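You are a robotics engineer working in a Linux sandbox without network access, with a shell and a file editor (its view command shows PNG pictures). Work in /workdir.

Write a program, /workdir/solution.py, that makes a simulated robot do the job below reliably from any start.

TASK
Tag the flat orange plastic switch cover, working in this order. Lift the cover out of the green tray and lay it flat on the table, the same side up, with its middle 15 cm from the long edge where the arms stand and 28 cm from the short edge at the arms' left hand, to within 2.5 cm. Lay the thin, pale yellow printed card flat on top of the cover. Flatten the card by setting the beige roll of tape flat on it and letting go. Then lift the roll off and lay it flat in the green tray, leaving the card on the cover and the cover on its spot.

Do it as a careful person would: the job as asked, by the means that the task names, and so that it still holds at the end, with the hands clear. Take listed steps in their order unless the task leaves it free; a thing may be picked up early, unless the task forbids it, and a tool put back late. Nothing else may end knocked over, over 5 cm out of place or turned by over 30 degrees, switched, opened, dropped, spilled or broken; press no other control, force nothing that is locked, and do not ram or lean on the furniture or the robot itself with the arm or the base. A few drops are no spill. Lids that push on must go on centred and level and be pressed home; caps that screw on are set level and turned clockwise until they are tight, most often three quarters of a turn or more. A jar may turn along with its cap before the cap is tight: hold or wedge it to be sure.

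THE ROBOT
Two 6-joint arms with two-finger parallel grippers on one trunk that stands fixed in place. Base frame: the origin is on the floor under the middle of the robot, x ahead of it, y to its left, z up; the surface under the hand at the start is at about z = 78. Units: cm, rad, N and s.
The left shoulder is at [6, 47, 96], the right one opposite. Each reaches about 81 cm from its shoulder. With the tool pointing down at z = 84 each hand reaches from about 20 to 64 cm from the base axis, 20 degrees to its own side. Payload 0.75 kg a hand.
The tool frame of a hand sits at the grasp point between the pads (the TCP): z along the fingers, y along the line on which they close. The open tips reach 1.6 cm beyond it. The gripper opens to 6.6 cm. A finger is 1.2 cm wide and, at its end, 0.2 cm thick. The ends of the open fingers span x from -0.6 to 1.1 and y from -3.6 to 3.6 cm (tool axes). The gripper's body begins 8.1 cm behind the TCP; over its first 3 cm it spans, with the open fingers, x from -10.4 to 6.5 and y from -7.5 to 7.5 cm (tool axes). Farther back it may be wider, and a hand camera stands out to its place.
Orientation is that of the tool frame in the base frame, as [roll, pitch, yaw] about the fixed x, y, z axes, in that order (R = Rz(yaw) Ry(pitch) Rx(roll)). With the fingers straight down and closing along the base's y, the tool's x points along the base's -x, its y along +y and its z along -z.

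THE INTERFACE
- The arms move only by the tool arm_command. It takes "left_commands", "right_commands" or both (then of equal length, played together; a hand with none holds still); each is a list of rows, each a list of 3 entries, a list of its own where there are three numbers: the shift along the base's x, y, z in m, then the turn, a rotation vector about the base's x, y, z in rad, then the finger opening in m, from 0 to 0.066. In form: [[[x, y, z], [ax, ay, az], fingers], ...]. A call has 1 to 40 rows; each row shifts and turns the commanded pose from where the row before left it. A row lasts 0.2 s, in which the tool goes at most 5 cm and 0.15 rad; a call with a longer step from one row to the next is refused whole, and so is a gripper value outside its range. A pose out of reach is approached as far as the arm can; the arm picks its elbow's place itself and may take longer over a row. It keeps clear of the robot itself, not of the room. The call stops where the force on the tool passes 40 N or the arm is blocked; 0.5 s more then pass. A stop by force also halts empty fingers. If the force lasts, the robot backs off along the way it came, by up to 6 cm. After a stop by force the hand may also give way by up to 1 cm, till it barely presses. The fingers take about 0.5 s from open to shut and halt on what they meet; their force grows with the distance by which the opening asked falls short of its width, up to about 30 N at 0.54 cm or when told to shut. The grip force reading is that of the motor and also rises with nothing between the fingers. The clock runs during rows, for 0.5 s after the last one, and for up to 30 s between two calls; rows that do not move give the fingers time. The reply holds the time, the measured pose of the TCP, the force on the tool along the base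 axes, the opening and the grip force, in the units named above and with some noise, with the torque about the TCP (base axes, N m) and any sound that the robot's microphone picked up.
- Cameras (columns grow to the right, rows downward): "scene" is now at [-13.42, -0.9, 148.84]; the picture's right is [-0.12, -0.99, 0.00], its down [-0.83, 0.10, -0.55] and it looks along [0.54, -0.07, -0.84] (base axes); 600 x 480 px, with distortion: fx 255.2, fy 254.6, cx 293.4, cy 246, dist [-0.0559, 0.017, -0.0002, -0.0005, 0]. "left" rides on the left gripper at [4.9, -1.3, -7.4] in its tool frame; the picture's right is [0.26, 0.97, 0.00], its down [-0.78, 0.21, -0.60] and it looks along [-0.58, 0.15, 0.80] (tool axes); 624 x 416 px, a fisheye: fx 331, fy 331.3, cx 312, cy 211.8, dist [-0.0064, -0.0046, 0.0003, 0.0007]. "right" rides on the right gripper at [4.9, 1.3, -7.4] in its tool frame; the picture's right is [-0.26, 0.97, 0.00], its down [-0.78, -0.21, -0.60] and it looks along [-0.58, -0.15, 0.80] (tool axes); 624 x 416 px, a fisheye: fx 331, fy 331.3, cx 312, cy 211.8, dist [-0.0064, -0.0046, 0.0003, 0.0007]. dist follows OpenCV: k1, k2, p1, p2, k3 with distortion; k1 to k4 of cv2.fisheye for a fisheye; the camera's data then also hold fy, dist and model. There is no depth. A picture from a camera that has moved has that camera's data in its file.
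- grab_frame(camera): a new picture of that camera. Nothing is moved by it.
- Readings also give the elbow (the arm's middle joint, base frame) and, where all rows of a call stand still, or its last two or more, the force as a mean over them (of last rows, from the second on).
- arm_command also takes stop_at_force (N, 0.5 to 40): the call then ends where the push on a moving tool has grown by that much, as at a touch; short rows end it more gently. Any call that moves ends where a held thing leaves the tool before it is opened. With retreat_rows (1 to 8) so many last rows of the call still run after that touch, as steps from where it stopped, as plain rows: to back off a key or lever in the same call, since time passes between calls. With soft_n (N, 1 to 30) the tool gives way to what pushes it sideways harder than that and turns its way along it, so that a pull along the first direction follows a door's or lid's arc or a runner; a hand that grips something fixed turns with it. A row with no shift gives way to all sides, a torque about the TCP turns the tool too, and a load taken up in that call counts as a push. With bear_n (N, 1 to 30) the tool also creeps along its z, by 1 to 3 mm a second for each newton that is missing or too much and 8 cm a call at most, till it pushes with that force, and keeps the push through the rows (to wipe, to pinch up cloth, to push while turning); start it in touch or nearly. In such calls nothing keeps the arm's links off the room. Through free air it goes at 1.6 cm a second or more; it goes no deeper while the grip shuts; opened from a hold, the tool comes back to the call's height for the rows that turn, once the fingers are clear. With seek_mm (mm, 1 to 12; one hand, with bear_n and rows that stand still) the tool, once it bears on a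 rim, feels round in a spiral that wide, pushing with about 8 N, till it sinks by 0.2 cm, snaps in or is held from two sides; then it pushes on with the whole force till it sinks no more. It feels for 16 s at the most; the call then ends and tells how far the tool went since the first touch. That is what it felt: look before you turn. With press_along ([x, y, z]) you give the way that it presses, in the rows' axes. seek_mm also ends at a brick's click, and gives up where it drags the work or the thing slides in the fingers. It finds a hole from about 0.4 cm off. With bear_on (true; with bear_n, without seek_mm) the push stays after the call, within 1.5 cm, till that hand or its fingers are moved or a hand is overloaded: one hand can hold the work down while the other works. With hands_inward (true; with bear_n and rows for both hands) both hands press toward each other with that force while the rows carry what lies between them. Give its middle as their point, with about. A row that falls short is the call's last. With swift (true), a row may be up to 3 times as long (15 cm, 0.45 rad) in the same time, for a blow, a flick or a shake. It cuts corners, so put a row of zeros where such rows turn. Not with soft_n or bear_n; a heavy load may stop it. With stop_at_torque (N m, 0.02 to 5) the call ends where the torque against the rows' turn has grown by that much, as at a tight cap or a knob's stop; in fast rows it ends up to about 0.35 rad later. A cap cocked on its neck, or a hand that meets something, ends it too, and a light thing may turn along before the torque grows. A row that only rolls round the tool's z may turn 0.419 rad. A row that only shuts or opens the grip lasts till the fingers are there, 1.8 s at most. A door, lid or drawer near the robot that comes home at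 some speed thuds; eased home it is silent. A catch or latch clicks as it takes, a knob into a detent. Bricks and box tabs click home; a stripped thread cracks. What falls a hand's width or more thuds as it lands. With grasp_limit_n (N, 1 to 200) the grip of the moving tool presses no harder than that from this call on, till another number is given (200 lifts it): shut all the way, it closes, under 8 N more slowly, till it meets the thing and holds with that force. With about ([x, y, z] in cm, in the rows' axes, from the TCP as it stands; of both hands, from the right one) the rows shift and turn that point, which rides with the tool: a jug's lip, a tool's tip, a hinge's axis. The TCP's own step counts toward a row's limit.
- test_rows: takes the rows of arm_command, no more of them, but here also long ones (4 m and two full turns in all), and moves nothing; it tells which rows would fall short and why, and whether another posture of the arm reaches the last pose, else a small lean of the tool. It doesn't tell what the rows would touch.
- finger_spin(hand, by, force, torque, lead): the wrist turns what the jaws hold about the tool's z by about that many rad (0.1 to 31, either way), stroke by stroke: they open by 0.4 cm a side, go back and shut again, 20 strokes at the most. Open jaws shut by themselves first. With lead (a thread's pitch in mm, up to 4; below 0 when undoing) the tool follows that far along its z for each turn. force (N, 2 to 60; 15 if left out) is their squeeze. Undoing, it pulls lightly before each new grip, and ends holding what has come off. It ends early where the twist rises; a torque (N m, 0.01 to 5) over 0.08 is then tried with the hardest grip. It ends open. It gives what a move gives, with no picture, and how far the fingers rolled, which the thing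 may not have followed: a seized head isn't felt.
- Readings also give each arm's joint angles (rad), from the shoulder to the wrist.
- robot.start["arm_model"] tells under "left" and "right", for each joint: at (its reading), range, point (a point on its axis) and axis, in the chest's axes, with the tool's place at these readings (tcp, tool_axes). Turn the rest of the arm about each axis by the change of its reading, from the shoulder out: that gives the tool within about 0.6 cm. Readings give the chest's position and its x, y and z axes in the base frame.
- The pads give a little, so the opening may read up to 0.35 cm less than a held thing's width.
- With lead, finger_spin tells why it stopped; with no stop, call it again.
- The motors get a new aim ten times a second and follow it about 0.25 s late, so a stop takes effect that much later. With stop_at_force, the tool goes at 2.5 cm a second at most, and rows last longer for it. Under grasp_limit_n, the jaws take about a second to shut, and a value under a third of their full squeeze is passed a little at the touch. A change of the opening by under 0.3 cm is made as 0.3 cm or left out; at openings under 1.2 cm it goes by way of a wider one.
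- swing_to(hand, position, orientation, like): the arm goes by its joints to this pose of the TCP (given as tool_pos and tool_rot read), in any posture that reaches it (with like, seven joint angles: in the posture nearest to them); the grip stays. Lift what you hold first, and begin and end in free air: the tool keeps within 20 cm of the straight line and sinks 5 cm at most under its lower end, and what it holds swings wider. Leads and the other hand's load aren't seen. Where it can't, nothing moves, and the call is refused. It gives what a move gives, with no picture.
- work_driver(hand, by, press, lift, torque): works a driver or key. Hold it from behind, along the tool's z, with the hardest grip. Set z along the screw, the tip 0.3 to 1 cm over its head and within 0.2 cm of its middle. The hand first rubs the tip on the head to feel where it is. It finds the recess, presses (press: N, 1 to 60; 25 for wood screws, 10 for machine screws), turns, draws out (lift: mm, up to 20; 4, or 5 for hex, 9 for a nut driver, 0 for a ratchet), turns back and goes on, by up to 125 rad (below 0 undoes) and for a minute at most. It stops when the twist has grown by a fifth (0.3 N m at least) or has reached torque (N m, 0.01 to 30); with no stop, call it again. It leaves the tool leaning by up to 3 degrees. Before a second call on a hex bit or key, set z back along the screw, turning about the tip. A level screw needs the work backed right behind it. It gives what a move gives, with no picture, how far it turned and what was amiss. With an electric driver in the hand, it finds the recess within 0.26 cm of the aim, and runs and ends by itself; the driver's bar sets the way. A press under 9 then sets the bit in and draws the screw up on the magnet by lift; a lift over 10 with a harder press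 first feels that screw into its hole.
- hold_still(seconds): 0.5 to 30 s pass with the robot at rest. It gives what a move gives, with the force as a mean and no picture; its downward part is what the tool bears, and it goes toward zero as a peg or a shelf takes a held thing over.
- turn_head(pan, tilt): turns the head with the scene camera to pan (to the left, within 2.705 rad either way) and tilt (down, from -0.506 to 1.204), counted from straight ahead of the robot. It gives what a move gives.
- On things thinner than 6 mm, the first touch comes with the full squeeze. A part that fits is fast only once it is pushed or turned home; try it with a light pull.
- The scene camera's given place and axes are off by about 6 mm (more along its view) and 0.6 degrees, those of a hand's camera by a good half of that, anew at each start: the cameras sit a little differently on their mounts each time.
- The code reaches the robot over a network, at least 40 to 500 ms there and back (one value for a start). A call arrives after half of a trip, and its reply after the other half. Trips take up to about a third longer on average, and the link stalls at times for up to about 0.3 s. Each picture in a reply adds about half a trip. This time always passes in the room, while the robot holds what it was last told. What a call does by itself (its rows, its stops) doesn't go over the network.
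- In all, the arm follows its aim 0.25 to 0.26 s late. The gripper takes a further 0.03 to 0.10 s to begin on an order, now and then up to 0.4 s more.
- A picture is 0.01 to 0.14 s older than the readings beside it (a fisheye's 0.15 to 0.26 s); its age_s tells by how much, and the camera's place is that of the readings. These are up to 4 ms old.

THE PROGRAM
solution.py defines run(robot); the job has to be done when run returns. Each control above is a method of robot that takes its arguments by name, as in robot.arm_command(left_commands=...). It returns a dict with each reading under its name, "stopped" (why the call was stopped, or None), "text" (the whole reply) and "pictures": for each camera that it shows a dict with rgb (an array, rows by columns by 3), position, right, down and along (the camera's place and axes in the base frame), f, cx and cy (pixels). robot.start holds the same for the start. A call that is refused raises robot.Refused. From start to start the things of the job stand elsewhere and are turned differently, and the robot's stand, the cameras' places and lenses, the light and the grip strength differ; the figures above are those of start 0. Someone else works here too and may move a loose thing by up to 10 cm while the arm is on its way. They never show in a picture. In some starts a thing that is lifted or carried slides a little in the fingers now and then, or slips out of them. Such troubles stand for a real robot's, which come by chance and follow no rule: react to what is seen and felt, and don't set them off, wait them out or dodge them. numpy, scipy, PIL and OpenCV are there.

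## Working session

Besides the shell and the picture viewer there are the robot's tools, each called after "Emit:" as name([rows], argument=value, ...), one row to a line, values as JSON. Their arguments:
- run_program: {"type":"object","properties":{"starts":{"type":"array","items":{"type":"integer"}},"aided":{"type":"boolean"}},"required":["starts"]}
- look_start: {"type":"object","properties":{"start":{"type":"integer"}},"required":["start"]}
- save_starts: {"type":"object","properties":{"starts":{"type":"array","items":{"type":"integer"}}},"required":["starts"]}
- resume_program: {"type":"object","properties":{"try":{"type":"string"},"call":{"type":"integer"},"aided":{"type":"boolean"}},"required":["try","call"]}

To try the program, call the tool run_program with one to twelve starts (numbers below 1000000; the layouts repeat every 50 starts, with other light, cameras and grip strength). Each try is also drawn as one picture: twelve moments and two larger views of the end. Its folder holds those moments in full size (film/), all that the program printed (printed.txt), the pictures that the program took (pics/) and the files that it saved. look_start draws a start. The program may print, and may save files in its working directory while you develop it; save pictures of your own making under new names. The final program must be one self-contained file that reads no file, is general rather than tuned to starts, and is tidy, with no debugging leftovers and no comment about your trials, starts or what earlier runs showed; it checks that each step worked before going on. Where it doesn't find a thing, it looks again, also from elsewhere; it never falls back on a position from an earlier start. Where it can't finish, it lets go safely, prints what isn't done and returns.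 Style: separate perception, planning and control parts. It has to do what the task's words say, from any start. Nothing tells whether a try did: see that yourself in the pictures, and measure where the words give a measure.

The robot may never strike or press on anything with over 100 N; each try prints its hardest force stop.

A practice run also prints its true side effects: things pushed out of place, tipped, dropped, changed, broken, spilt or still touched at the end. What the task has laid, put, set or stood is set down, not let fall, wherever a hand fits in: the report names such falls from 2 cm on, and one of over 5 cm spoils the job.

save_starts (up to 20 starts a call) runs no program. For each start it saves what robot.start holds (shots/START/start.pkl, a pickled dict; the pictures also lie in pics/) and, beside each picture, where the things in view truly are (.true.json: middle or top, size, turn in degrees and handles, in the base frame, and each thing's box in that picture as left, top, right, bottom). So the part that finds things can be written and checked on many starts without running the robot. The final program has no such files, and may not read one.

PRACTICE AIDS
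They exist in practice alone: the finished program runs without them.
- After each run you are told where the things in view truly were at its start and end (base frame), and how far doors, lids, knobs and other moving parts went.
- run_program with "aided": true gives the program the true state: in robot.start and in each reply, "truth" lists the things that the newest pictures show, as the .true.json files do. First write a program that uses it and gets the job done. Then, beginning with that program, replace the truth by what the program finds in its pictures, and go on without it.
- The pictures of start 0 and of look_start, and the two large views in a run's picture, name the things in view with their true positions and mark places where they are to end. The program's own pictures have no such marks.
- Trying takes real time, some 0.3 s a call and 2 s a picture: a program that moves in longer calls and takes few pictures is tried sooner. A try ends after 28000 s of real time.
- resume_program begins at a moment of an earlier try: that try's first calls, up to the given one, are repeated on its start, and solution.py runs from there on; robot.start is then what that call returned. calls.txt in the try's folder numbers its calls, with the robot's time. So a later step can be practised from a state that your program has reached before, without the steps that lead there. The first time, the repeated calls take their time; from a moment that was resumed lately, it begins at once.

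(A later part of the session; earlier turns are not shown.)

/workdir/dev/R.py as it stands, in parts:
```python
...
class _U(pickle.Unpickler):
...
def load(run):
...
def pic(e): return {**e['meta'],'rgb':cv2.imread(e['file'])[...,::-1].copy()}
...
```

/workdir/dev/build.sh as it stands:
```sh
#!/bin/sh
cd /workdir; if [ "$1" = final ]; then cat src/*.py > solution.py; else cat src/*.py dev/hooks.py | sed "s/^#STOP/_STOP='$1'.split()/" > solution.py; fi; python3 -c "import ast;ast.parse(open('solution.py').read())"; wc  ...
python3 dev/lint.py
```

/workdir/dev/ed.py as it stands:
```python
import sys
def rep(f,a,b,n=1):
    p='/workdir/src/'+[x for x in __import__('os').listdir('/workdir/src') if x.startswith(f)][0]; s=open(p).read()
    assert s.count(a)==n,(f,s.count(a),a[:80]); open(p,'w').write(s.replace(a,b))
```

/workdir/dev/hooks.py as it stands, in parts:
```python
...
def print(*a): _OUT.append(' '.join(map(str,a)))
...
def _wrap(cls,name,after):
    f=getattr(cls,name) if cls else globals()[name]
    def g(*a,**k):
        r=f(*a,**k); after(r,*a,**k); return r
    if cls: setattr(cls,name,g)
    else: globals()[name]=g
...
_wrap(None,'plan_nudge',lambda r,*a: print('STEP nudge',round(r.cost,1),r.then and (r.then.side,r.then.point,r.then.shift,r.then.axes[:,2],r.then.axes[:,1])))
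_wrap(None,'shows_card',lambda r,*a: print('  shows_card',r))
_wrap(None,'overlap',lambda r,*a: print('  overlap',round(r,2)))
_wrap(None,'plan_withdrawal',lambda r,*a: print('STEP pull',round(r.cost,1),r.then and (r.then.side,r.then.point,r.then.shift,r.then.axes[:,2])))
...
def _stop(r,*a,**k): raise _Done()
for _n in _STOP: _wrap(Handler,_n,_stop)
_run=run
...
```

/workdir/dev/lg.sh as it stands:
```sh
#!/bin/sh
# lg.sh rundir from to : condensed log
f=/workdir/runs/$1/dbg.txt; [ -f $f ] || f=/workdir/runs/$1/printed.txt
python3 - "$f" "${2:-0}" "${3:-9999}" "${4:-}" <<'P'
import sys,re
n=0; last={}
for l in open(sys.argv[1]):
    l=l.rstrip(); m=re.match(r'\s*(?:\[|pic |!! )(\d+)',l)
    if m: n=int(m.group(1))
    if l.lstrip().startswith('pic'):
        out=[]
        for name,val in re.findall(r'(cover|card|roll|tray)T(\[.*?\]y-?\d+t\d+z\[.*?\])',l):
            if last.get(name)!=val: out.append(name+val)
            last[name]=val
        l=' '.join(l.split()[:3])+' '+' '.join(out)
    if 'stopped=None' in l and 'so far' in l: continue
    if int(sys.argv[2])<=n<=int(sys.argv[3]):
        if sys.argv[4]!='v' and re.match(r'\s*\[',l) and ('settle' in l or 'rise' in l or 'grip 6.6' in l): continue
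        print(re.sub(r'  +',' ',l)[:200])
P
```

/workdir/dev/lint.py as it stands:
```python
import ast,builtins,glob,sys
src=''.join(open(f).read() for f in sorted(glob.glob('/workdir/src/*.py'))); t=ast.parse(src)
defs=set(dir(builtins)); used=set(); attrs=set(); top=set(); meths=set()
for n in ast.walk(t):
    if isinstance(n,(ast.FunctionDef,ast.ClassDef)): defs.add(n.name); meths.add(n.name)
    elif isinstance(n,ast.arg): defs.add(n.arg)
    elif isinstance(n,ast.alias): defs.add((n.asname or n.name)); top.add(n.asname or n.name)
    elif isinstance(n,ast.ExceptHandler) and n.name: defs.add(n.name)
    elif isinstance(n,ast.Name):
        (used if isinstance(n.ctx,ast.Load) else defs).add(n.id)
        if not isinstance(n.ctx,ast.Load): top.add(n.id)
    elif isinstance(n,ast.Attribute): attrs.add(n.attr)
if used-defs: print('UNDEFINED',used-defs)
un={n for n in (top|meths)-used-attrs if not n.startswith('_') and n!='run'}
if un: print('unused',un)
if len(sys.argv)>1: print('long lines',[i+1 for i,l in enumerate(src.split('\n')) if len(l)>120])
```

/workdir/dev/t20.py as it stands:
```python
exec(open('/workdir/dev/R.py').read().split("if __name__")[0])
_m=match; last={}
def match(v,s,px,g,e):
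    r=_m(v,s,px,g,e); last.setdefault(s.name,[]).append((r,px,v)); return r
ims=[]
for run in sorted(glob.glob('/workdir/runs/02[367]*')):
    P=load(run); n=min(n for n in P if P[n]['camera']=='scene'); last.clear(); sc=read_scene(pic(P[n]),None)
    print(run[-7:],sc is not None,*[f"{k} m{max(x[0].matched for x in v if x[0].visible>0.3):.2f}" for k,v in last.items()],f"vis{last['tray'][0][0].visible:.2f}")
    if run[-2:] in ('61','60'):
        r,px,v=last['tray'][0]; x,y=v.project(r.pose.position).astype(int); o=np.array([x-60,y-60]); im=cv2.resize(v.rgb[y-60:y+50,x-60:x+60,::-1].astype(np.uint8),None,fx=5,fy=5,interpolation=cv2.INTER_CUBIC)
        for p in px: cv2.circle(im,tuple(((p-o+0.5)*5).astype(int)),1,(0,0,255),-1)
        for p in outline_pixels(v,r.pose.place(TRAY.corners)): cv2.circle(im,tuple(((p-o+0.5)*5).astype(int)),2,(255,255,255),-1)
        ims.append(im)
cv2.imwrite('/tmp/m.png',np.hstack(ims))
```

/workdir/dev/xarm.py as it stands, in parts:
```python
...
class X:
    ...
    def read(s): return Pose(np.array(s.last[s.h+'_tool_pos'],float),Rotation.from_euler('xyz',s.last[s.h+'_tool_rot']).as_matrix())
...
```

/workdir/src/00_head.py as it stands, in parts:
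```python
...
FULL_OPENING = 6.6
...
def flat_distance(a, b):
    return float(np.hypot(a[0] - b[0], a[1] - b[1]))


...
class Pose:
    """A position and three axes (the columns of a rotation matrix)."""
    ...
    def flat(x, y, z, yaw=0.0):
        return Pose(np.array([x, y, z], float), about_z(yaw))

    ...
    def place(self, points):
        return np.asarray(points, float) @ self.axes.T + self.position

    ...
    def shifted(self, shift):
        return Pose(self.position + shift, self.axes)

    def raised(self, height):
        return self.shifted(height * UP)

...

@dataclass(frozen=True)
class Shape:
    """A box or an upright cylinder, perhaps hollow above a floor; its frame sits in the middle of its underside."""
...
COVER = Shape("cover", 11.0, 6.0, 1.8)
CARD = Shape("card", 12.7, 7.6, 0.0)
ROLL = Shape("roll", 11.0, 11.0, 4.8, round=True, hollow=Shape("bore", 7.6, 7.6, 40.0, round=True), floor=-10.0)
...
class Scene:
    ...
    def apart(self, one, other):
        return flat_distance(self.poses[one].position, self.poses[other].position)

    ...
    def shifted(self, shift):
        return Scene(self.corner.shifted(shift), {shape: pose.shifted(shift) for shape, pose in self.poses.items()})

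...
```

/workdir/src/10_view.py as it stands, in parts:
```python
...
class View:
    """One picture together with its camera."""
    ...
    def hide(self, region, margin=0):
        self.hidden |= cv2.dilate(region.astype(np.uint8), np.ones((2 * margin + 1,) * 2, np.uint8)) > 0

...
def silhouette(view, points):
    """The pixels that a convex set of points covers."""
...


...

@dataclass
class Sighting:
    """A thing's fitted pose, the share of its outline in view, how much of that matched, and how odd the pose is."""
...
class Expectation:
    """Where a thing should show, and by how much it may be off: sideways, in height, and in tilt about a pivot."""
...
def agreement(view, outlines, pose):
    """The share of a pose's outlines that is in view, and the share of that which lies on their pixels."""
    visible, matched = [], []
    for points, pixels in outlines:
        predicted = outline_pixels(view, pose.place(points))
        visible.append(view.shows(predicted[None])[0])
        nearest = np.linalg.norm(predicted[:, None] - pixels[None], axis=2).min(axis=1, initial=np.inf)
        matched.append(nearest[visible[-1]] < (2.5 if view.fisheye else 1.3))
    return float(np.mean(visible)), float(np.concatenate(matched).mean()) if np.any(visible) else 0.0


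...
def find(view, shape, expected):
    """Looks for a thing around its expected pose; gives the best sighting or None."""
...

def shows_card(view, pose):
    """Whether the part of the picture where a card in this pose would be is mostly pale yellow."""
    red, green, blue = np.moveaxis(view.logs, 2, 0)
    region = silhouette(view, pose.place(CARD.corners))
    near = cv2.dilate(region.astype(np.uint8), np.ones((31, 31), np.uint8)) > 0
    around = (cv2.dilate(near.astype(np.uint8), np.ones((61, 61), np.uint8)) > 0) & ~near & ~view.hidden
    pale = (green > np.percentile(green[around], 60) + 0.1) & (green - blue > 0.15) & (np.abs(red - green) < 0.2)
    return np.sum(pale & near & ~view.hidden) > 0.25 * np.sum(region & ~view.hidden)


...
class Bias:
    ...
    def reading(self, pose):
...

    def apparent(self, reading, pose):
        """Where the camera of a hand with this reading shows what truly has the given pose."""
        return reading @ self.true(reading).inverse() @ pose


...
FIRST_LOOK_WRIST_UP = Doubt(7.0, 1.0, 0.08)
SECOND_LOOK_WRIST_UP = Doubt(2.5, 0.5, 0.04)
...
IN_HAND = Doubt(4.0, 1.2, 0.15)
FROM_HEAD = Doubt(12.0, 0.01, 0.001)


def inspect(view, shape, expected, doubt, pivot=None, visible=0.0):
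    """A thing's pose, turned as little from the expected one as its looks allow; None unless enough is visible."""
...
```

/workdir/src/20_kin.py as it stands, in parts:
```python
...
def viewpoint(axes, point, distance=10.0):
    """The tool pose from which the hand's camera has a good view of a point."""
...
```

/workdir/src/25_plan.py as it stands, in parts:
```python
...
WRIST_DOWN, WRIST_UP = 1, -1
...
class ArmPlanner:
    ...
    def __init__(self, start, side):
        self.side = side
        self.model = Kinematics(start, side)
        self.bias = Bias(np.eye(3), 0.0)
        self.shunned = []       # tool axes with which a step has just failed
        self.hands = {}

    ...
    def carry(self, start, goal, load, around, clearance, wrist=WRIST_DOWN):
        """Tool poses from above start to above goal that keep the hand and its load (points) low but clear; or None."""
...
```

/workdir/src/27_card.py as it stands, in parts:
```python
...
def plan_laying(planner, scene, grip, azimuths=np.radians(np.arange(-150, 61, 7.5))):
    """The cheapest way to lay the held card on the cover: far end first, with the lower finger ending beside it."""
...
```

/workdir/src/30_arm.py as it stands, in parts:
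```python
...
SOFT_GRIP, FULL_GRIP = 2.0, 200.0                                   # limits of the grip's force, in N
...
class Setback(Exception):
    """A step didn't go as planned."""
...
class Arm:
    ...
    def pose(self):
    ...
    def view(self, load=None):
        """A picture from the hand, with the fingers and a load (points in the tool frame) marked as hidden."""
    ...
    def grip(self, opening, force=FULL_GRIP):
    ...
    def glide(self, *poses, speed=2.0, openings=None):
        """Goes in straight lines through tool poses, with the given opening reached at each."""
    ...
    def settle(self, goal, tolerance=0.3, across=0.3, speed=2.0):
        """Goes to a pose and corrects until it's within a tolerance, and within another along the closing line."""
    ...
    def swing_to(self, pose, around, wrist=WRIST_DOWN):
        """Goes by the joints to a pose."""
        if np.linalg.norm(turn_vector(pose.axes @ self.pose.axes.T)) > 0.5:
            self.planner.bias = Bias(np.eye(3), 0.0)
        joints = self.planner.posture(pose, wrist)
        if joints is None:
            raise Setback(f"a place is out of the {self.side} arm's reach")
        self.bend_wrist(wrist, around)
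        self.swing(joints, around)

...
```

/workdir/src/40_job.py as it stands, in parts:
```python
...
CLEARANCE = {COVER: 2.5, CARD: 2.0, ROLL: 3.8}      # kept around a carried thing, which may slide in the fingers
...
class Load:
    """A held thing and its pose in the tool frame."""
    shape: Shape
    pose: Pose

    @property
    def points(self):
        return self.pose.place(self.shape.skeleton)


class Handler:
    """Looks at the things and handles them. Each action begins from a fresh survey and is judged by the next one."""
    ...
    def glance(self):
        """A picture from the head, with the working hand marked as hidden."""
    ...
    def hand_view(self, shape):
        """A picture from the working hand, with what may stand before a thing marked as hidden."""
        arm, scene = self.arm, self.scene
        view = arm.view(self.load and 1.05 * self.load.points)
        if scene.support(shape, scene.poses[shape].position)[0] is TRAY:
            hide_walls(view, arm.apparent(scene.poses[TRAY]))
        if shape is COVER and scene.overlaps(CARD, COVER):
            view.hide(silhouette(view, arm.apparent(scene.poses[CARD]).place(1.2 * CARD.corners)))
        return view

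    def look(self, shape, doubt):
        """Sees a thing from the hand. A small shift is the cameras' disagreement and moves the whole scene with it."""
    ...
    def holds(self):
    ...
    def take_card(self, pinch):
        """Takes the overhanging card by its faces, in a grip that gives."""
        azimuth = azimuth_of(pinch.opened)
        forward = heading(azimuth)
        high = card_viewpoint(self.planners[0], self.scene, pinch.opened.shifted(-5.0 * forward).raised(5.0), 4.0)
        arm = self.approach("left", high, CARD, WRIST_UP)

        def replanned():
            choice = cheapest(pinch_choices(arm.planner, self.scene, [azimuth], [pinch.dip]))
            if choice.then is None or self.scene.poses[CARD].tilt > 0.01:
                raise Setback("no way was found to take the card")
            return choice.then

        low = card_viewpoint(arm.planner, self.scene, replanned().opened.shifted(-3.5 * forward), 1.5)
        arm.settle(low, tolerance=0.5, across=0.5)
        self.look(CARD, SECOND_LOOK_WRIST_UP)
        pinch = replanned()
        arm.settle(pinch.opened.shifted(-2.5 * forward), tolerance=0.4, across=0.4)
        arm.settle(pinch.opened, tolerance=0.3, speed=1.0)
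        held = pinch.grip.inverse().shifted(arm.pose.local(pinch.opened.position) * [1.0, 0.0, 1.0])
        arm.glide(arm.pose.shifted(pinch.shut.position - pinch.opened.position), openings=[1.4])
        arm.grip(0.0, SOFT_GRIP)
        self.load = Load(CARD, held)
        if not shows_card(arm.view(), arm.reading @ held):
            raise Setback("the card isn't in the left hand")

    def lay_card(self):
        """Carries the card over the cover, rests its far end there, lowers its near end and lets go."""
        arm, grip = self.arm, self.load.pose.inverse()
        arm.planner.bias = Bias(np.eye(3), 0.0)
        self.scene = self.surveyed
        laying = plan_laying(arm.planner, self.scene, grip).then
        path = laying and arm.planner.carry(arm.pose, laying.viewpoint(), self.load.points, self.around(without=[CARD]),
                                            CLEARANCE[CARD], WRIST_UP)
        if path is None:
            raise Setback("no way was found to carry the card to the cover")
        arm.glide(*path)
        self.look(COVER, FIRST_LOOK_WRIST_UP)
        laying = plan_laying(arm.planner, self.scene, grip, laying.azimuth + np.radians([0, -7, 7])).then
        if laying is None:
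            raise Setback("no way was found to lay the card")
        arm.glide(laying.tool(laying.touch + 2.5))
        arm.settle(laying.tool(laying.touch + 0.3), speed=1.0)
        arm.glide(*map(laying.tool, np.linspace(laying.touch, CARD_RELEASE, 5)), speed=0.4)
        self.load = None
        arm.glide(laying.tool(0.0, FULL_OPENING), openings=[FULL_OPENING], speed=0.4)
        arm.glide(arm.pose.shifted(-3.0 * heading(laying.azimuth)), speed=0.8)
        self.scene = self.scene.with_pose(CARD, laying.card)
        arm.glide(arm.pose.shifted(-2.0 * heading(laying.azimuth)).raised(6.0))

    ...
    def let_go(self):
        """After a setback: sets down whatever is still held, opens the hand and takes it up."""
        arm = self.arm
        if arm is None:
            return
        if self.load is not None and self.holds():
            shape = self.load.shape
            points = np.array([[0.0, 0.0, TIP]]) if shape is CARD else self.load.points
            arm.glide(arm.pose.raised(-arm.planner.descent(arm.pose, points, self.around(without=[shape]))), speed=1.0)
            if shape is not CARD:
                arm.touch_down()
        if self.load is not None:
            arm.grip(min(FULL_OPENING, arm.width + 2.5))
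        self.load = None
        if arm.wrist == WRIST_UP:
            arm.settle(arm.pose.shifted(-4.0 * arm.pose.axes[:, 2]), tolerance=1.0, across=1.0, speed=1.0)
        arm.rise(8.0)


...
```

```bash
cd /workdir; dev/lg.sh 027_start54 112 200 | cut -c1-190 | grep -v "^pic [0-9]* [a-z]* $"; python3 dev/R.py 3 0.62 027_start54:73,94,110,126,129,135 2>&1 | tail -1
```

```text
 [112 t220] r at[ 37.84 -13.55 88.61] w6.59 swing_to err[-0.19 -0.4 -0.6 ][-0.4 0.6 -0.3] q [ 0.81 0.36 1.68 0. 0.94 -0. ]
 locate cover exp [ 40.92 -10.1 78. ]y28 -> [39.98 -9.34 78. ]y28 lean[-0.5 2.9 -1.6] rise0.17 vis0.62 m1.00 odd0.7
 inspect cover rel None nofit
 [115 t224] r at[40. -9.34 85.81] w0.00 slide err[-0.09 -0.12 -0.15][ 0.1 -0.2 0.3]
 [116 t225] r at[40.04 -9.24 83.07] w0.00 slide err[-0.05 -0.02 0.11][-0.2 0.1 -0.2]
 [118 t230] r at[40.08 -9.11 81.77] w0.00 touch_down F [2.72, 2.33, 8.59]
pic 119 right cover[40.2, -9.9, 78.9]y28t0z[78.0, 79.8] card[43.9, -2.5, 79.4]y64t168z[78.0, 80.8]
 overlap 0.76
 [123 t237] r at[ 36.64 -14.1 81.8 ] w0.00 rub [-3.36 -4.97 0. ]
pic 127 scene cover[36.7, -15.0, 78.9]y28t0z[78.0, 79.8] card[43.5, -3.1, 78.0]y62t180z[78.0, 78.0]
SURVEY corner [30.14 20.62 78. ]y-0 tray[ 22.96 -56.24 0. ]y-0 cover[ 7.25 -35.81 0. ]y28 card[ 14.36 -23.67 0. ]y61 roll[ 5.71 -20.24 0. ]y-4
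STEP lay_cover
LEG cover None
DRAG 14.6 (array([-0.27, 20.17, 0. ]), np.float64(22.0))
 [131 t263] l at[42.04 2.42 84.44] w6.59 swing_to err[ 0.22 0.48 -2.17][ 2. 1.8 -0. ] q [0.82 0.72 1.25 0.27 0.92 0.05]
 locate card exp [44.4 -3.11 78. ]y61 -> None nofit
 locate card exp [44.4 -3.11 78. ]y61 -> None nofit
Setback: the left hand doesn't see the card where it was
SURVEY corner [30.24 20.74 78. ]y-0 tray[ 22.99 -56.31 0. ]y-0 cover[ 7.22 -35.92 0. ]y28 card[ 14.31 -23.75 0. ]y62 roll[ 5.66 -20.34 0. ]y-5
STEP lay_cover
LEG cover None
DRAG 15.9 (array([-0.18, 20.26, 0. ]), np.float64(22.0))
 [138 t290] l at[41.78 2.54 85.53] w6.59 swing_to err[-0.05 0.59 -1.08][0.7 0.3 0.4] q [0.82 0.67 1.3 0.27 0.88 0.06]
 locate card exp [44.4 -3.1 78. ]y61 -> None nofit
 locate card exp [44.4 -3.1 78. ]y61 -> None nofit
Setback: the left hand doesn't see the card where it was
SURVEY corner [30.24 20.62 78. ]y-0 tray[ 22.86 -56.23 0. ]y-0 cover[ 7.15 -35.81 0. ]y28 card[ 14.26 -23.66 0. ]y61 roll[ 5.62 -20.24 0. ]y-5
STEP lay_cover
LEG cover None
DRAG 16.0 (array([ 3.74, -0.02, 0. ]), np.float64(10.0))
 [145 t317] r at[41.18 -3.14 86.15] w6.55 swing_to err[-0.2 -0.38 -1.7 ][-1. 0.9 -0.1] q [ 0.9 0.73 1.12 -0.01 1.14 1.62]
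 locate card exp [44.4 -3.1 78. ]y61 -> [43.27 -2.3 78. ]y61 lean[-0.8 3.1 -0.9] rise-0.02 vis0.85 m0.73 odd0.7
 inspect card rel None vis0.47 m0.98 odd0.0
 [148 t322] r at[42.25 -4.03 83.66] w0.00 slide err[-0.17 0.27 -0.41][-0.4 0.5 0.1]
 [149 t324] r at[42.41 -4.46 81.43] w0.00 slide err[-0.01 -0.16 0.36][ 0.3 -0.3 0.1]
 [151 t328] r at[42.55 -4.4 79.65] w0.00 touch_down F [3.2, 4.4, 9.19]
pic 152 right card[43.6, -3.0, 78.0]y62t180z[78.0, 78.0]
 overlap 0.81
 [156 t335] r at[46.25 -4.34 79.65] w0.00 rub [ 3.74 -0.02 0. ]
pic 160 scene card[47.0, -3.1, 78.0]y62t180z[78.0, 78.0]
SURVEY corner [30.24 20.4 78. ]y-0 tray[ 22.74 -56.07 0. ]y-0 cover[ 7.08 -35.61 0. ]y28 card[ 17.7 -23.53 0. ]y62 roll[ 5.58 -20.01 0. ]y4
STEP lay_cover
LEG cover None
DRAG 14.3 (array([ 4.35, 20.03, 0. ]), np.float64(34.0))
 [162 t355] l at[46.47 4.74 83.37] w6.59 swing_to err[ 0.08 0.4 -1.52][0.3 1.3 0.2] q [ 0.68 0.7 1.4 0.61 0.68 -1.1 ]
 locate card exp [47.89 -3.17 78. ]y62 -> [46.61 -3.21 78. ]y62 lean[-1.9 -0.7 -0.4] rise0.40 vis0.86 m0.96 odd0.9
 inspect card rel [-0.04 -0.02 0. ][-0. -0. 0.4] vis0.84 m1.00 odd0.0
 [165 t360] l at[45.49 -4.24 83.8 ] w0.00 slide err[-0.02 -0.05 -0.28][ 0.4 -0. -0.1]
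 [166 t361] l at[45.5 -4.34 81.29] w0.00 slide err[-0.01 -0.15 0.21][-0.4 -0.1 -0.3]
 [168 t366] l at[45.63 -4.49 79.88] w0.00 touch_down F [5.63, -5.28, 8.8]
pic 169 left card[47.1, -3.2, 78.0]y62t180z[78.0, 78.0]
 overlap 0.96
 [174 t381] l at[50.12 15.5 79.87] w0.00 rub [ 4.35 20.03 0. ]
pic 178 scene card[51.6, 16.9, 78.0]y62t180z[78.0, 78.0]
SURVEY corner [30.24 20.52 78. ]y-0 tray[ 22.86 -56.13 0. ]y-0 cover[ 7.15 -35.71 0. ]y28 card[22.26 -3.29 0. ]y62 roll[ 5.59 -20.12 0. ]y-3
STEP lay_cover
LEG cover right tilt10lo [ 37.24 -15.22 78. ]y28 -> [45.12 -7.54 78. ]y75
 [180 t394] r at[ 34.02 -17.45 88.75] w6.59 swing_to err[ 0.49 -0.26 -0.46][-0.7 0.3 -0.2] q [ 0.84 0.21 1.91 -0.09 0.87 0.41]
 locate cover exp [ 37.24 -15.22 78. ]y28 -> [ 36.63 -14.24 78. ]y28 lean[-0.3 1.8 -1.5] rise0.07 vis1.00 m1.00 odd0.4
 inspect cover rel [-0.02 0.01 0. ][-0. -0. 0.1] vis0.72 m1.00 odd0.0
 [183 t397] r at[ 35.96 -14.51 85.01] w6.59 pick err[-0.11 0.03 -0.32][-0.2 -0.2 0.1]
 locate cover exp [ 36.63 -14.24 78. ]y28 -> [ 36.41 -14.14 78. ]y28 lean[-0.7 2.2 -1.5] rise0.00 vis0.72 m1.00 odd0.6
 [186 t401] r at[ 36.67 -14.09 80.2 ] w6.59 pick err[ 0.01 -0.09 0.09][ 0.3 0. -0. ]
 [187 t402] r at[ 36.76 -14.1 80.16] w5.90 grip 0.0 21.1
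 [188 t404] r at[ 36.71 -14.15 82.89] w5.90 carry err[-0.05 -0.05 -0.27][-0.4 -0. -0.2]
pic 189 right cover[36.8, -15.1, 81.6]y28t0z[80.7, 82.5]
 inspect cover rel [ 0.04 0.01 -0.01][ 0.3 -0.2 0.1] vis0.59 m1.00 odd0.0
 [190 t407] r at[41.75 -8.65 86.91] w5.90 carry err[-0.07 0.18 -0.26][0.2 1.2 0.2]
pic 191 right cover[41.8, -9.5, 85.7]y60t2z[84.7, 86.7]
 inspect cover rel [ 0.02 0.03 -0.01][-0. -0.2 -0. ] vis0.59 m1.00 odd0.0
 [192 t410] r at[44.48 -6.18 87.18] w5.90 carry err[0.08 0.02 0. ][0.4 0.3 0.1]
pic 193 right cover[44.6, -7.1, 86.0]y76t1z[85.0, 87.1]
 inspect cover rel [-0.06 0.02 -0.02][-0.1 -0. 0.1] vis0.59 m1.00 odd0.0
pic 194 scene cover[44.6, -7.1, 86.0]y76t2z[85.0, 87.1]
 inspect cover rel [ 0.44 -0.3 0. ][0. 0. 0.5] vis0.49 m1.00 odd0.0
 [197 t417] r at[44.12 -6.66 80.05] w5.90 touch_down F [-1.84, -1.89, 8.2]
 [199 t422] r at[43.73 -7.91 86.25] w6.59 put err[-0.01 -0.01 -0.42][-0.5 0.7 -0.2]
KeyError: 126
```

```bash
cd /workdir; python3 dev/R.py 3 0.62 027_start54:73,94,127,132,139,146 2>&1 | tail -1
```

```text
(no output)
```

View /tmp/m.png

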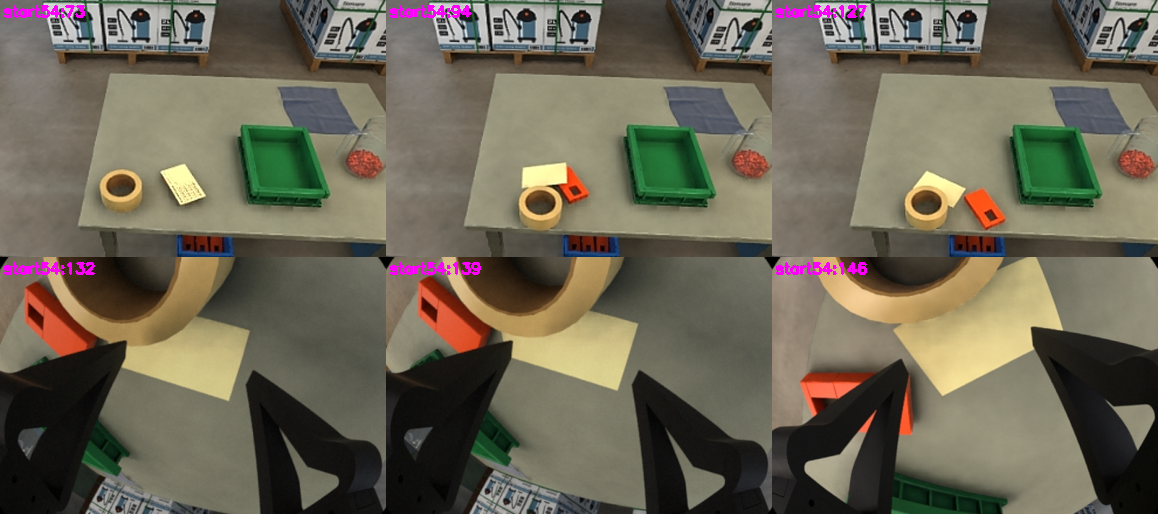

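```bash
cd /workdir; python3 - <<'P'
exec(open('dev/ed.py').read())
rep('10','''        matched.append(nearest[visible[-1]] < (2.5 if view.fisheye else 1.3))
''','''        tolerance = 2.5 if view.fisheye else max(1.3, 0.035 * np.ptp(predicted, axis=0).max())
        matched.append(nearest[visible[-1]] < tolerance)
''')
s=open('src/10_view.py').read(); a=s.index('def shows_card'); b=s.index('@dataclass\nclass Bias'); open('src/10_view.py','w').write(s[:a]+s[b:])
rep('10','''FROM_HEAD = Doubt(12.0, 0.01, 0.001)
''','''FROM_HEAD = Doubt(12.0, 0.01, 0.001)
FROM_HEAD_IN_PLACE = Doubt(3.0, 0.01, 0.001)
''')
rep('40','''    shape: Shape
    pose: Pose

    @property
    def points(self):''','''    shape: Shape
    pose: Pose
    source: tuple = None    # for the card: the hand's readings where it was taken, open and shut

    @property
    def points(self):''')
rep('40','''            view.hide(silhouette(view, arm.apparent(scene.poses[CARD]).place(1.2 * CARD.corners)))
''','''            view.hide(silhouette(view, arm.apparent(scene.poses[CARD]).place(1.2 * CARD.corners)))
        if shape is CARD and scene.apart(ROLL, CARD) < 12.0:
            view.hide(silhouette(view, arm.apparent(scene.poses[ROLL]).place(1.2 * ROLL.corners)))
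''')
rep('40','''        arm.glide(arm.pose.shifted(pinch.shut.position - pinch.opened.position), openings=[1.4])
        arm.grip(0.0, SOFT_GRIP)
        self.load = Load(CARD, held)
        if not shows_card(arm.view(), arm.reading @ held):
            raise Setback("the card isn't in the left hand")
''','''        lift = pinch.shut.position - pinch.opened.position
        self.load = Load(CARD, held, (arm.reading, arm.reading.shifted(lift)))
        arm.glide(arm.pose.shifted(lift), openings=[1.4])
        arm.grip(0.0, SOFT_GRIP)

    def forget_hand_sight(self):
        """Goes back to the scene as the head saw it, since a hand's errors are others at another place."""
        self.arm.planner.bias = NO_BIAS
        self.scene = self.surveyed

    def carry_card(self, goal):
        arm, around = self.arm, self.around(without=[CARD])
        path = arm.planner.carry(arm.pose, goal, self.load.points, around, CLEARANCE[CARD], WRIST_UP)
        if path is None:
            raise Setback("no way was found to carry the card")
        arm.glide(*path)

    def return_card(self):
        """Puts the held card back on the table's edge, where the lower finger gets out from under it."""
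        arm, (opened, shut) = self.arm, self.load.source
        self.forget_hand_sight()
        if flat_distance(arm.pose.position, shut.position) > 1.0:
            self.carry_card(shut.raised(2.0))
            arm.settle(shut.raised(1.0), speed=1.0)
        arm.glide(opened, openings=[FULL_OPENING], speed=0.5)
        self.load = None
''')
rep('40','''        arm.planner.bias = Bias(np.eye(3), 0.0)
        self.scene = self.surveyed
        laying = plan_laying(arm.planner, self.scene, grip).then
        path = laying and arm.planner.carry(arm.pose, laying.viewpoint(), self.load.points, self.around(without=[CARD]),
                                            CLEARANCE[CARD], WRIST_UP)
        if path is None:
            raise Setback("no way was found to carry the card to the cover")
        arm.glide(*path)
        self.look(COVER, FIRST_LOOK_WRIST_UP)
        laying = plan_laying(arm.planner, self.scene, grip, laying.azimuth + np.radians([0, -7, 7])).then
        if laying is None:
            raise Setback("no way was found to lay the card")
''','''
        def planned(*azimuths):
            choice = plan_laying(arm.planner, self.scene, grip, *azimuths)
            if choice.then is None:
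                raise Setback("no way was found to lay the card")
            return choice.then

        self.forget_hand_sight()
        laying = planned()
        self.carry_card(laying.viewpoint())
        if inspect(self.glance(), CARD, self.surveyed.poses[CARD], FROM_HEAD_IN_PLACE, visible=0.7) is not None:
            self.load.source = None
            raise Setback("the card has stayed on the table")
        self.look(COVER, FIRST_LOOK_WRIST_UP)
        laying = planned(laying.azimuth + np.radians([0, -7, 7]))
''')
rep('40','''        if self.load is not None and self.holds():
            shape = self.load.shape''','''        if self.load is not None and self.load.source is not None:
            with suppress(Setback):
                self.return_card()
        if self.load is not None and self.holds():
            shape = self.load.shape''')
rep('10','''@dataclass
class Doubt:''','''NO_BIAS = Bias(np.eye(3), 0.0)


@dataclass
class Doubt:''')
rep('10','''@dataclass
class Bias:''','''@dataclass(frozen=True)
class Bias:''')
rep('25','self.bias = Bias(np.eye(3), 0.0)','self.bias = NO_BIAS')
rep('30','self.planner.bias = Bias(np.eye(3), 0.0)','self.planner.bias = NO_BIAS')
h=open('dev/hooks.py').read()
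h=h.replace("_wrap(None,'shows_card',lambda r,*a: print('  shows_card',r))\n","")
h=h.replace("for _n in _STOP: _wrap(Handler,_n,_stop)","""_FORCE=[x for x in _STOP if x.startswith('force')]; _STOP=[x for x in _STOP if not x.startswith('force')]
_look=Handler.look
def _flook(h,sh,d):
    if 'force_return' in _FORCE and h.load and h.load.shape is CARD: _FORCE.remove('force_return'); raise Setback('forced')
    _look(h,sh,d)
    if 'force_miss' in _FORCE and d is SECOND_LOOK_WRIST_UP and not h.load and 'force_return' not in _FORCE: _FORCE.remove('force_miss'); h.scene=h.scene.shifted(np.array([0,3.0,0]))
Handler.look=_flook
for _n in _STOP: _wrap(Handler,_n,_stop)""")
open('dev/hooks.py','w').write(h)
P
dev/build.sh "force_return force_miss"; python3 dev/lint.py x; grep -n "Bias(\|shows_card" dev/sim.py | head -5; python3 dev/t20.py | tail -4
cat > dev/t21.py <<'P'
exec(open('/workdir/dev/R.py').read().split("if __name__")[0])
run='/workdir/runs/027_start54'; P=load(run); F=_U(open(run+'/finds.pkl','rb')).load()
for n in (132,139,146,163):
    f=[f for f in F if f[0]==n][0]; v=View(pic(P[n])); v.camera=Pose(*f[2]); v.hidden=np.unpackbits(f[3])[:v.hidden.size].reshape(v.hidden.shape)>0
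    v.hide(silhouette(v,Pose.flat(35.85,0.38,78).place(1.2*ROLL.corners)))
    r=find(v,CARD,Expectation(Pose(*f[4]),*f[5:9])); print(n,r and (r.pose.position,r.visible,r.matched,r.oddness))
P
python3 dev/t21.py
```

```text
2109 solution.py
long lines []
start58 True tray m1.00 roll m0.91 card m0.98 cover m0.96 vis1.00
start59 True tray m1.00 roll m1.00 card m1.00 cover m0.99 vis1.00
start60 True tray m1.00 roll m1.00 card m1.00 cover m0.98 vis1.00
start61 True tray m1.00 roll m1.00 card m1.00 cover m1.00 vis1.00
132 None
139 None
146 (array([43.69, -2.13, 78.14]), 0.4166666666666667, 1.0, 0.7355696515775481)
163 (array([46.59, -3.01, 77.33]), 0.8333333333333334, 0.98, 0.9210647087709126)
```

Emit:
run_program(starts=[51,55,61], aided=true)

```text
start 51: the program ran to its end; ended at 400 s after 211 calls; force stops 0; side effects: blank cover tipped; picture: runs/028_start51/film.png
truly, at the start (base frame, cm): blank switch cover middle [45.0, -39.3, 79.7], turned 0.0 degrees; moulder table top [50.0, -30.0, 78.0], turned 0.0 degrees; head route card middle [58.6, 14.2, 78.0], turned -90.0 degrees; tape roll middle [35.6, 3.9, 80.4], turned 37.0 degrees; moulder good tray top [45.0, -39.3, 78.8], turned 0.0 degrees; moulder good tray middle [45.0, -39.3, 81.0], turned 0.0 degrees; measuring jug middle [48.0, -64.2, 85.2], turned 90.0 degrees
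truly, at the end (base frame, cm): blank switch cover middle [45.3, -7.4, 78.9], turned -46.0 degrees; moulder table top [50.0, -30.0, 78.0], turned 0.0 degrees; head route card middle [45.2, -7.2, 79.8], turned -12.0 degrees; tape roll middle [44.8, -39.1, 81.2], turned 40.0 degrees; moulder good tray top [45.0, -39.3, 78.8], turned 0.0 degrees; measuring jug middle [48.0, -64.2, 85.2], turned 90.0 degrees; moulder good tray middle [45.0, -39.3, 81.0], turned 0.0 degrees
Setback: the right arm was stopped: stopped in row 7 (right hand): the | Setback: forced | Setback: the card has stayed on the table | Setback: the right arm was stopped: stopped in row 5 (right hand): the | Done.

start 55: the program ran to its end; ended at 306 s after 173 calls; force stops 0; side effects: none; picture: runs/028_start55/film.png
truly, at the start (base frame, cm): blank switch cover middle [47.5, -30.0, 79.7], turned 0.0 degrees; moulder table top [50.0, -25.0, 78.0], turned 0.0 degrees; head route card middle [60.4, 19.2, 78.0], turned 171.0 degrees; tape roll middle [41.5, 9.0, 80.4], turned -179.0 degrees; moulder good tray top [47.5, -30.0, 78.8], turned 0.0 degrees; moulder good tray middle [47.5, -30.0, 81.0], turned 0.0 degrees
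truly, at the end (base frame, cm): blank switch cover middle [43.9, -2.4, 78.9], turned 49.0 degrees; moulder table top [50.0, -25.0, 78.0], turned 0.0 degrees; head route card middle [44.3, -2.7, 79.8], turned -145.0 degrees; tape roll middle [48.0, -29.9, 81.2], turned -175.0 degrees; moulder good tray top [47.5, -30.0, 78.8], turned 0.0 degrees; measuring jug middle [50.5, -55.0, 85.2], turned 90.0 degrees; moulder good tray middle [47.5, -30.0, 81.0], turned 0.0 degrees
Setback: forced | Setback: the card has stayed on the table | Done.

start 61: the program ran to its end; ended at 306 s after 174 calls; force stops 0; side effects: none; picture: runs/028_start61/film.png
truly, at the start (base frame, cm): blank switch cover middle [50.5, -30.0, 79.7], turned 0.0 degrees; moulder table top [50.0, -25.0, 78.0], turned 0.0 degrees; head route card middle [64.6, 16.2, 78.0], turned -74.0 degrees; tape roll middle [42.1, 8.6, 80.4], turned -22.0 degrees; moulder good tray top [50.5, -30.0, 78.8], turned 0.0 degrees; moulder good tray middle [50.5, -30.0, 81.0], turned 0.0 degrees; measuring jug middle [53.5, -55.0, 85.2], turned 90.0 degrees
truly, at the end (base frame, cm): blank switch cover middle [46.1, -2.8, 78.9], turned 46.0 degrees; moulder table top [50.0, -25.0, 78.0], turned 0.0 degrees; head route card middle [47.2, -3.1, 79.8], turned 7.0 degrees; tape roll middle [50.9, -29.7, 81.2], turned -16.0 degrees; moulder good tray top [50.5, -30.0, 78.8], turned 0.0 degrees; measuring jug middle [53.5, -55.0, 85.2], turned 90.0 degrees; moulder good tray middle [50.5, -30.0, 81.0], turned 0.0 degrees
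Setback: forced | Setback: the card has stayed on the table | Done.
```

```bash
cd /workdir; python3 dev/chk.py '028*'; dev/lg.sh 028_start51 0 50 v| cut -c1-190 | grep -v "^pic [0-9]* [a-z]* $"
```

```text
028_start51 C!CKK!K!KR!RT. roll-card[0.4 0.1 2.4] t0 card-cover[-0.1  0.2  0.9] t0 az-7 dip22-38 r12.6
028_start55 CKK!K!KRT. roll-card[ 0.1 -0.3  2.4] t0 card-cover[ 0.4 -0.3  0.9] t0 az-30 dip27-38 r9.8
028_start61 CKK!K!KRT. roll-card[-0.7  0.   2.4] t0 card-cover[ 1.2 -0.2  0.9] t0 az7 dip22-38 r12.5
pic 4 scene cover[45.0, -39.3, 79.7]y0t0z[78.8, 80.6] card[58.6, 14.2, 78.0]y-90t0z[78.0, 78.0] roll[35.6, 3.9, 80.4]y37t0z[78.0, 82.8]
SURVEY corner [30.26 20.53 78. ]y1 tray[ 15.11 -59.75 0. ]y-0 cover[ 15.27 -59.97 0.8 ]y-1 card[29.28 -5.75 0. ]y90 roll[ 5.93 -16.21 0. ]y1
STEP lay_cover
LEG cover right tilt10hi [ 46.05 -39.3 78.8 ]y180 -> [45.5 -7.34 78. ]y120
 [5 t9] r at[ 39.34 -48.38 113.66] w6.59 grip 6.6 0.1
 [6 t12] r at[ 45.16 -39.4 90.12] w6.59 swing_to err[-0.17 -0.1 -0.76][-0.3 0.6 -0.1] q [0.18 0.36 1.63 0.03 1.33 0.17]
 locate cover exp [ 46.05 -39.3 78.8 ]y180 -> [ 44.9 -39.22 78.8 ]y180 lean[0.2 1.9 1.4] rise0.16 vis1.00 m1.00 odd0.5
 inspect cover rel [ 0.01 0.01 -0. ][ 0. 0. -0.6] vis0.85 m0.97 odd0.0
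 [9 t14] r at[ 46.33 -39.15 86.23] w6.59 pick err[-0.12 0.07 0.1 ][ 0.1 -0.1 -0.1]
 [10 t16] r at[ 45.58 -39.32 83.05] w6.59 settle err[-0.35 -0.1 -0.12][ 0.1 -0.1 -0.2]
 [11 t17] r at[ 45.94 -39.24 83.19] w6.59 settle err[ 0.01 -0.02 0.02][-0. 0.5 0.1]
 locate cover exp [ 44.9 -39.22 78.8 ]y180 -> [ 44.89 -39.2 78.8 ]y-180 lean[0. 2.1 1.4] rise0.17 vis0.78 m1.00 odd0.2
 [13 t19] r at[ 45.53 -39.08 80.83] w6.59 pick err[0.04 0.12 0.07][-0.2 0.1 0.2]
 [14 t20] r at[ 45.54 -39.04 80.79] w5.88 grip 0.0 33.2
 [15 t22] r at[ 45.58 -39.08 83.26] w5.88 carry err[ 0.04 -0.04 -0.23][ 0.2 0. -0. ]
pic 16 right cover[45.1, -39.2, 81.0]y1t2z[79.9, 82.2]
 inspect cover rel [ 0. 0.03 -1.07][ 0.9 -2.1 0.6] vis0.67 m1.00 odd0.4
 [17 t24] r at[ 45.55 -39.13 85.01] w5.88 carry err[-0.03 -0.05 -0.07][ 0. -0.1 0. ]
pic 18 right cover[45.0, -39.2, 82.8]y1t2z[81.6, 83.9]
 inspect cover rel [ 0.01 0.03 -0.07][ 0. -0. -0.] vis0.68 m0.99 odd0.1
 !! 19 arm_command stopped=stopped in row 7 (right hand): the held thing left the tool; the commanded pose is now the measured one [('stopped in row 7 (right hand)', 'the held thing left the
Setback: the right arm was stopped: stopped in row 7 (right hand): the held thing left the tool; the commanded pose is now the measured one
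 [20 t28] r at[ 45.44 -30.23 90.23] w2.51 grip 2.5 0.1
 [21 t30] r at[ 45.45 -30.34 98.71] w2.51 rise err[ 0.01 -0.11 0.48][ 0.1 -0.3 0.3]
pic 24 scene cover[43.8, -40.2, 79.7]y7t180z[78.8, 80.6]
SURVEY corner [30.26 20.88 78. ]y0 tray[ 15.37 -60.02 0. ]y-0 cover[ 14.28 -61.17 0.8 ]y6 card[29.3 -5.97 0. ]y91 roll[ 6.02 -16.52 0. ]y-3
STEP lay_cover
LEG cover right tilt0lo [ 44.8 -40.23 78.8 ]y7 -> [45.38 -7.06 78. ]y-45
 [25 t36] r at[ 39.49 -48.42 113.86] w6.59 grip 6.6 0.0
 [26 t38] r at[ 42.25 -40.75 90.27] w6.59 swing_to err[-0.07 -0.23 -0.33][-0.1 0.7 -0.1] q [ 0.17 0.14 1.94 -0.01 1.03 0.09]
 locate cover exp [ 44.8 -40.23 78.8 ]y7 -> [ 43.83 -40.13 78.8 ]y7 lean[-0.1 1.4 0.6] rise0.10 vis1.00 m1.00 odd0.2
 inspect cover rel [-0.04 0.02 -0. ][ 0. 0. -0.4] vis0.64 m0.99 odd0.0
 [29 t41] r at[ 44.08 -40.09 86.3 ] w6.59 pick err[-0.19 -0.01 0.1 ][ 0.1 0.2 -0.2]
 [30 t42] r at[ 44.16 -39.89 83.23] w6.59 settle err[-0.11 0.19 0.03][ 0.2 -0.2 0.1]
 [31 t43] r at[ 44.02 -40.06 83.06] w6.59 settle err[-0.25 0.02 -0.14][-0.3 0.3 0.2]
 locate cover exp [ 43.83 -40.13 78.8 ]y7 -> [ 43.7 -40.18 78.8 ]y7 lean[-0.3 1.9 0.6] rise0.07 vis0.77 m1.00 odd0.6
 [33 t45] r at[ 43.95 -40.26 80.65] w6.59 pick err[-0.2 -0.13 -0.2 ][-0.1 0.2 -0.3]
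 [34 t46] r at[ 43.96 -40.28 80.6 ] w5.88 grip 0.0 33.1
 [35 t48] r at[ 43.99 -40.27 83.32] w5.88 carry err[0.03 0.01 0.02][ 0.1 0.4 -0. ]
pic 36 right cover[43.8, -40.4, 82.4]y7t180z[81.5, 83.4]
 inspect cover rel [ 0.01 -0.03 0.02][ 0.1 -0.1 0.1] vis0.62 m1.00 odd0.0
 [37 t51] r at[ 44.36 -28.84 88.85] w5.88 carry err[ 0.2 -0.26 0.06][-1.2 -0.7 0.2]
pic 38 right cover[44.3, -29.1, 87.9]y-11t178z[86.9, 89.0]
 inspect cover rel [ 0.02 -0. 0. ][-0.2 -0.2 -0.2] vis0.62 m0.96 odd0.0
 [39 t54] r at[ 44.29 -17.07 82.43] w5.88 carry err[-0.12 -0.07 -0.37][-0.9 0. -0.3]
pic 40 right cover[44.3, -17.5, 81.5]y-29t178z[80.3, 82.6]
 inspect cover rel [-0.04 0.03 0.03][0. 0.2 0.1] vis0.56 m1.00 odd0.0
 [41 t57] r at[44.58 -7.44 82.5 ] w5.88 carry err[ 0.13 -0.26 -0.27][-0.6 -0.3 0.4]
pic 42 right cover[44.7, -7.9, 81.5]y-44t178z[80.3, 82.6]
 inspect cover rel [-0. -0.01 -0.02][ 0.2 0.1 -0. ] vis0.56 m1.00 odd0.0
 inspect cover rel [ 0.01 -0.13 -0. ][ 0. -0. 1.8] vis0.34 m1.00 odd0.0
 [44 t59] r at[44.58 -6.86 81.13] w5.88 settle err[0.04 0.22 0.14][ 0.1 -0.4 -0.4]
 [46 t64] r at[44.77 -6.58 80.02] w5.88 touch_down F [-2.06, -3.38, 7.64]
 [47 t65] r at[44.76 -6.56 79.91] w6.59 grip 6.6 0.1
 [48 t68] r at[44.67 -6.54 86.19] w6.59 put err[ 0.01 0.1 -0.72][-0.9 0.6 -0.2]
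```

```bash
cd /workdir; python3 - <<'P'
import glob,re
n=0
for f in sorted(glob.glob('runs/0[12]*/dbg.txt')):
    L=open(f).read().split('\n'); n+=any(l.startswith('LEG cover') for l in L); leg=None; z0=None
    for i,l in enumerate(L):
        if l.startswith('LEG'): leg=l.split()[1]
        if 'grip 0.0' in l: z0=l
        if l.startswith('Setback') and ('left the tool' in l or "isn't in the" in l and 'card' not in l):
            nx=next((x for x in L[i:] if re.match(r'\s+\[',x)),''); tr=next((x for x in L[i:] if 'scene' in x and 'pic' in x),'')
            print(f.split('/')[1],leg,re.search(r'at\[.*?\]',z0).group(0),re.search(r'at\[.*?\]',nx).group(0) if nx else '',re.findall(r'(\w+)T\[[^\]]*\]y-?\d+t(\d+)',tr))
print(n)
P
python3 dev/R.py 3 0.62 028_start51:4,7,12,24,27,32
```

```text
012_start3 roll at[31.15 16.04 80.84] at[36.91  6.94 91.34] [('cover', '0'), ('card', '0'), ('roll', '0')]
012_start8 cover at[43.52 -5.44 80.42] at[45.86 -4.27 85.87] [('cover', '0'), ('card', '0'), ('roll', '0')]
018_start8 roll at[46.06 18.54 80.9 ] at[46.31 18.32 86.84] [('cover', '0'), ('card', '0'), ('roll', '0')]
018_start8 roll at[41.19 14.89 80.76] at[44.7   4.97 86.44] [('cover', '0'), ('card', '15'), ('roll', '15')]
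018_start8 roll at[69.01 26.17 80.98] at[69.06 26.26 84.83] [('cover', '0'), ('card', '0'), ('roll', '0')]
018_start8 roll at[66.95 26.44 81.02] at[67.12 26.49 85.27] [('cover', '0'), ('card', '0'), ('roll', '0')]
026_start28 roll at[35.04 10.51 80.95] at[34.99 10.38 86.62] [('cover', '0'), ('card', '0'), ('roll', '0')]
026_start28 roll at[40.76 -2.65 82.69] at[ 42.38 -10.17  91.11] [('cover', '0'), ('card', '14'), ('roll', '14')]
027_start54 roll at[35.15 10.8  81.02] at[38.07  0.33 88.77] [('cover', '0'), ('card', '167'), ('roll', '0')]
028_start51 cover at[ 45.54 -39.04  80.79] at[ 45.44 -30.23  90.23] [('cover', '180'), ('card', '0'), ('roll', '0')]
028_start51 roll at[30.93  3.06 80.82] at[30.67  2.9  85.66] [('cover', '180'), ('card', '0'), ('roll', '0')]
60
```

View /tmp/m.png

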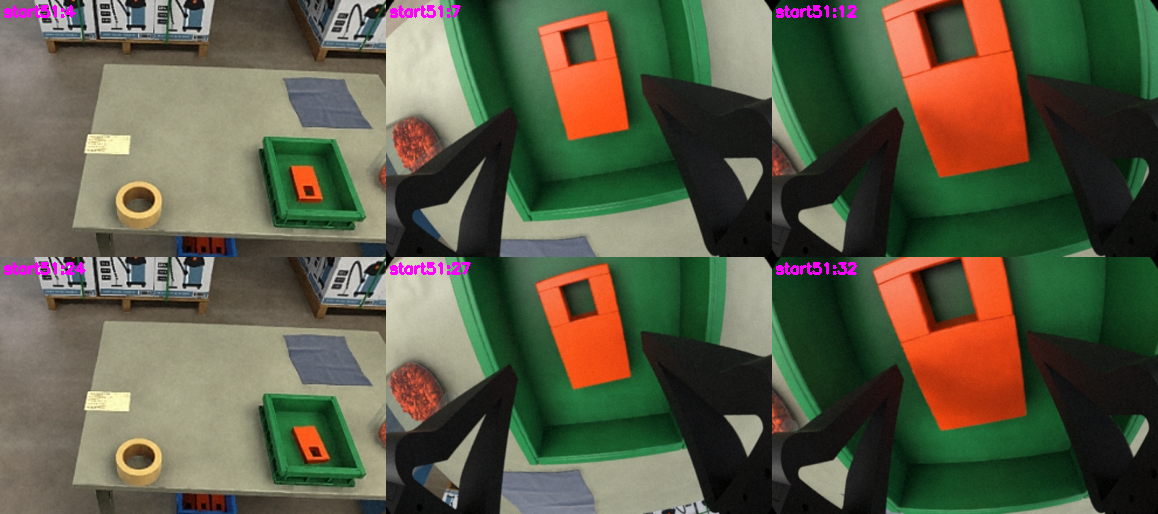

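```bash
cd /workdir; dev/build.sh
```

```text
2109 solution.py
```

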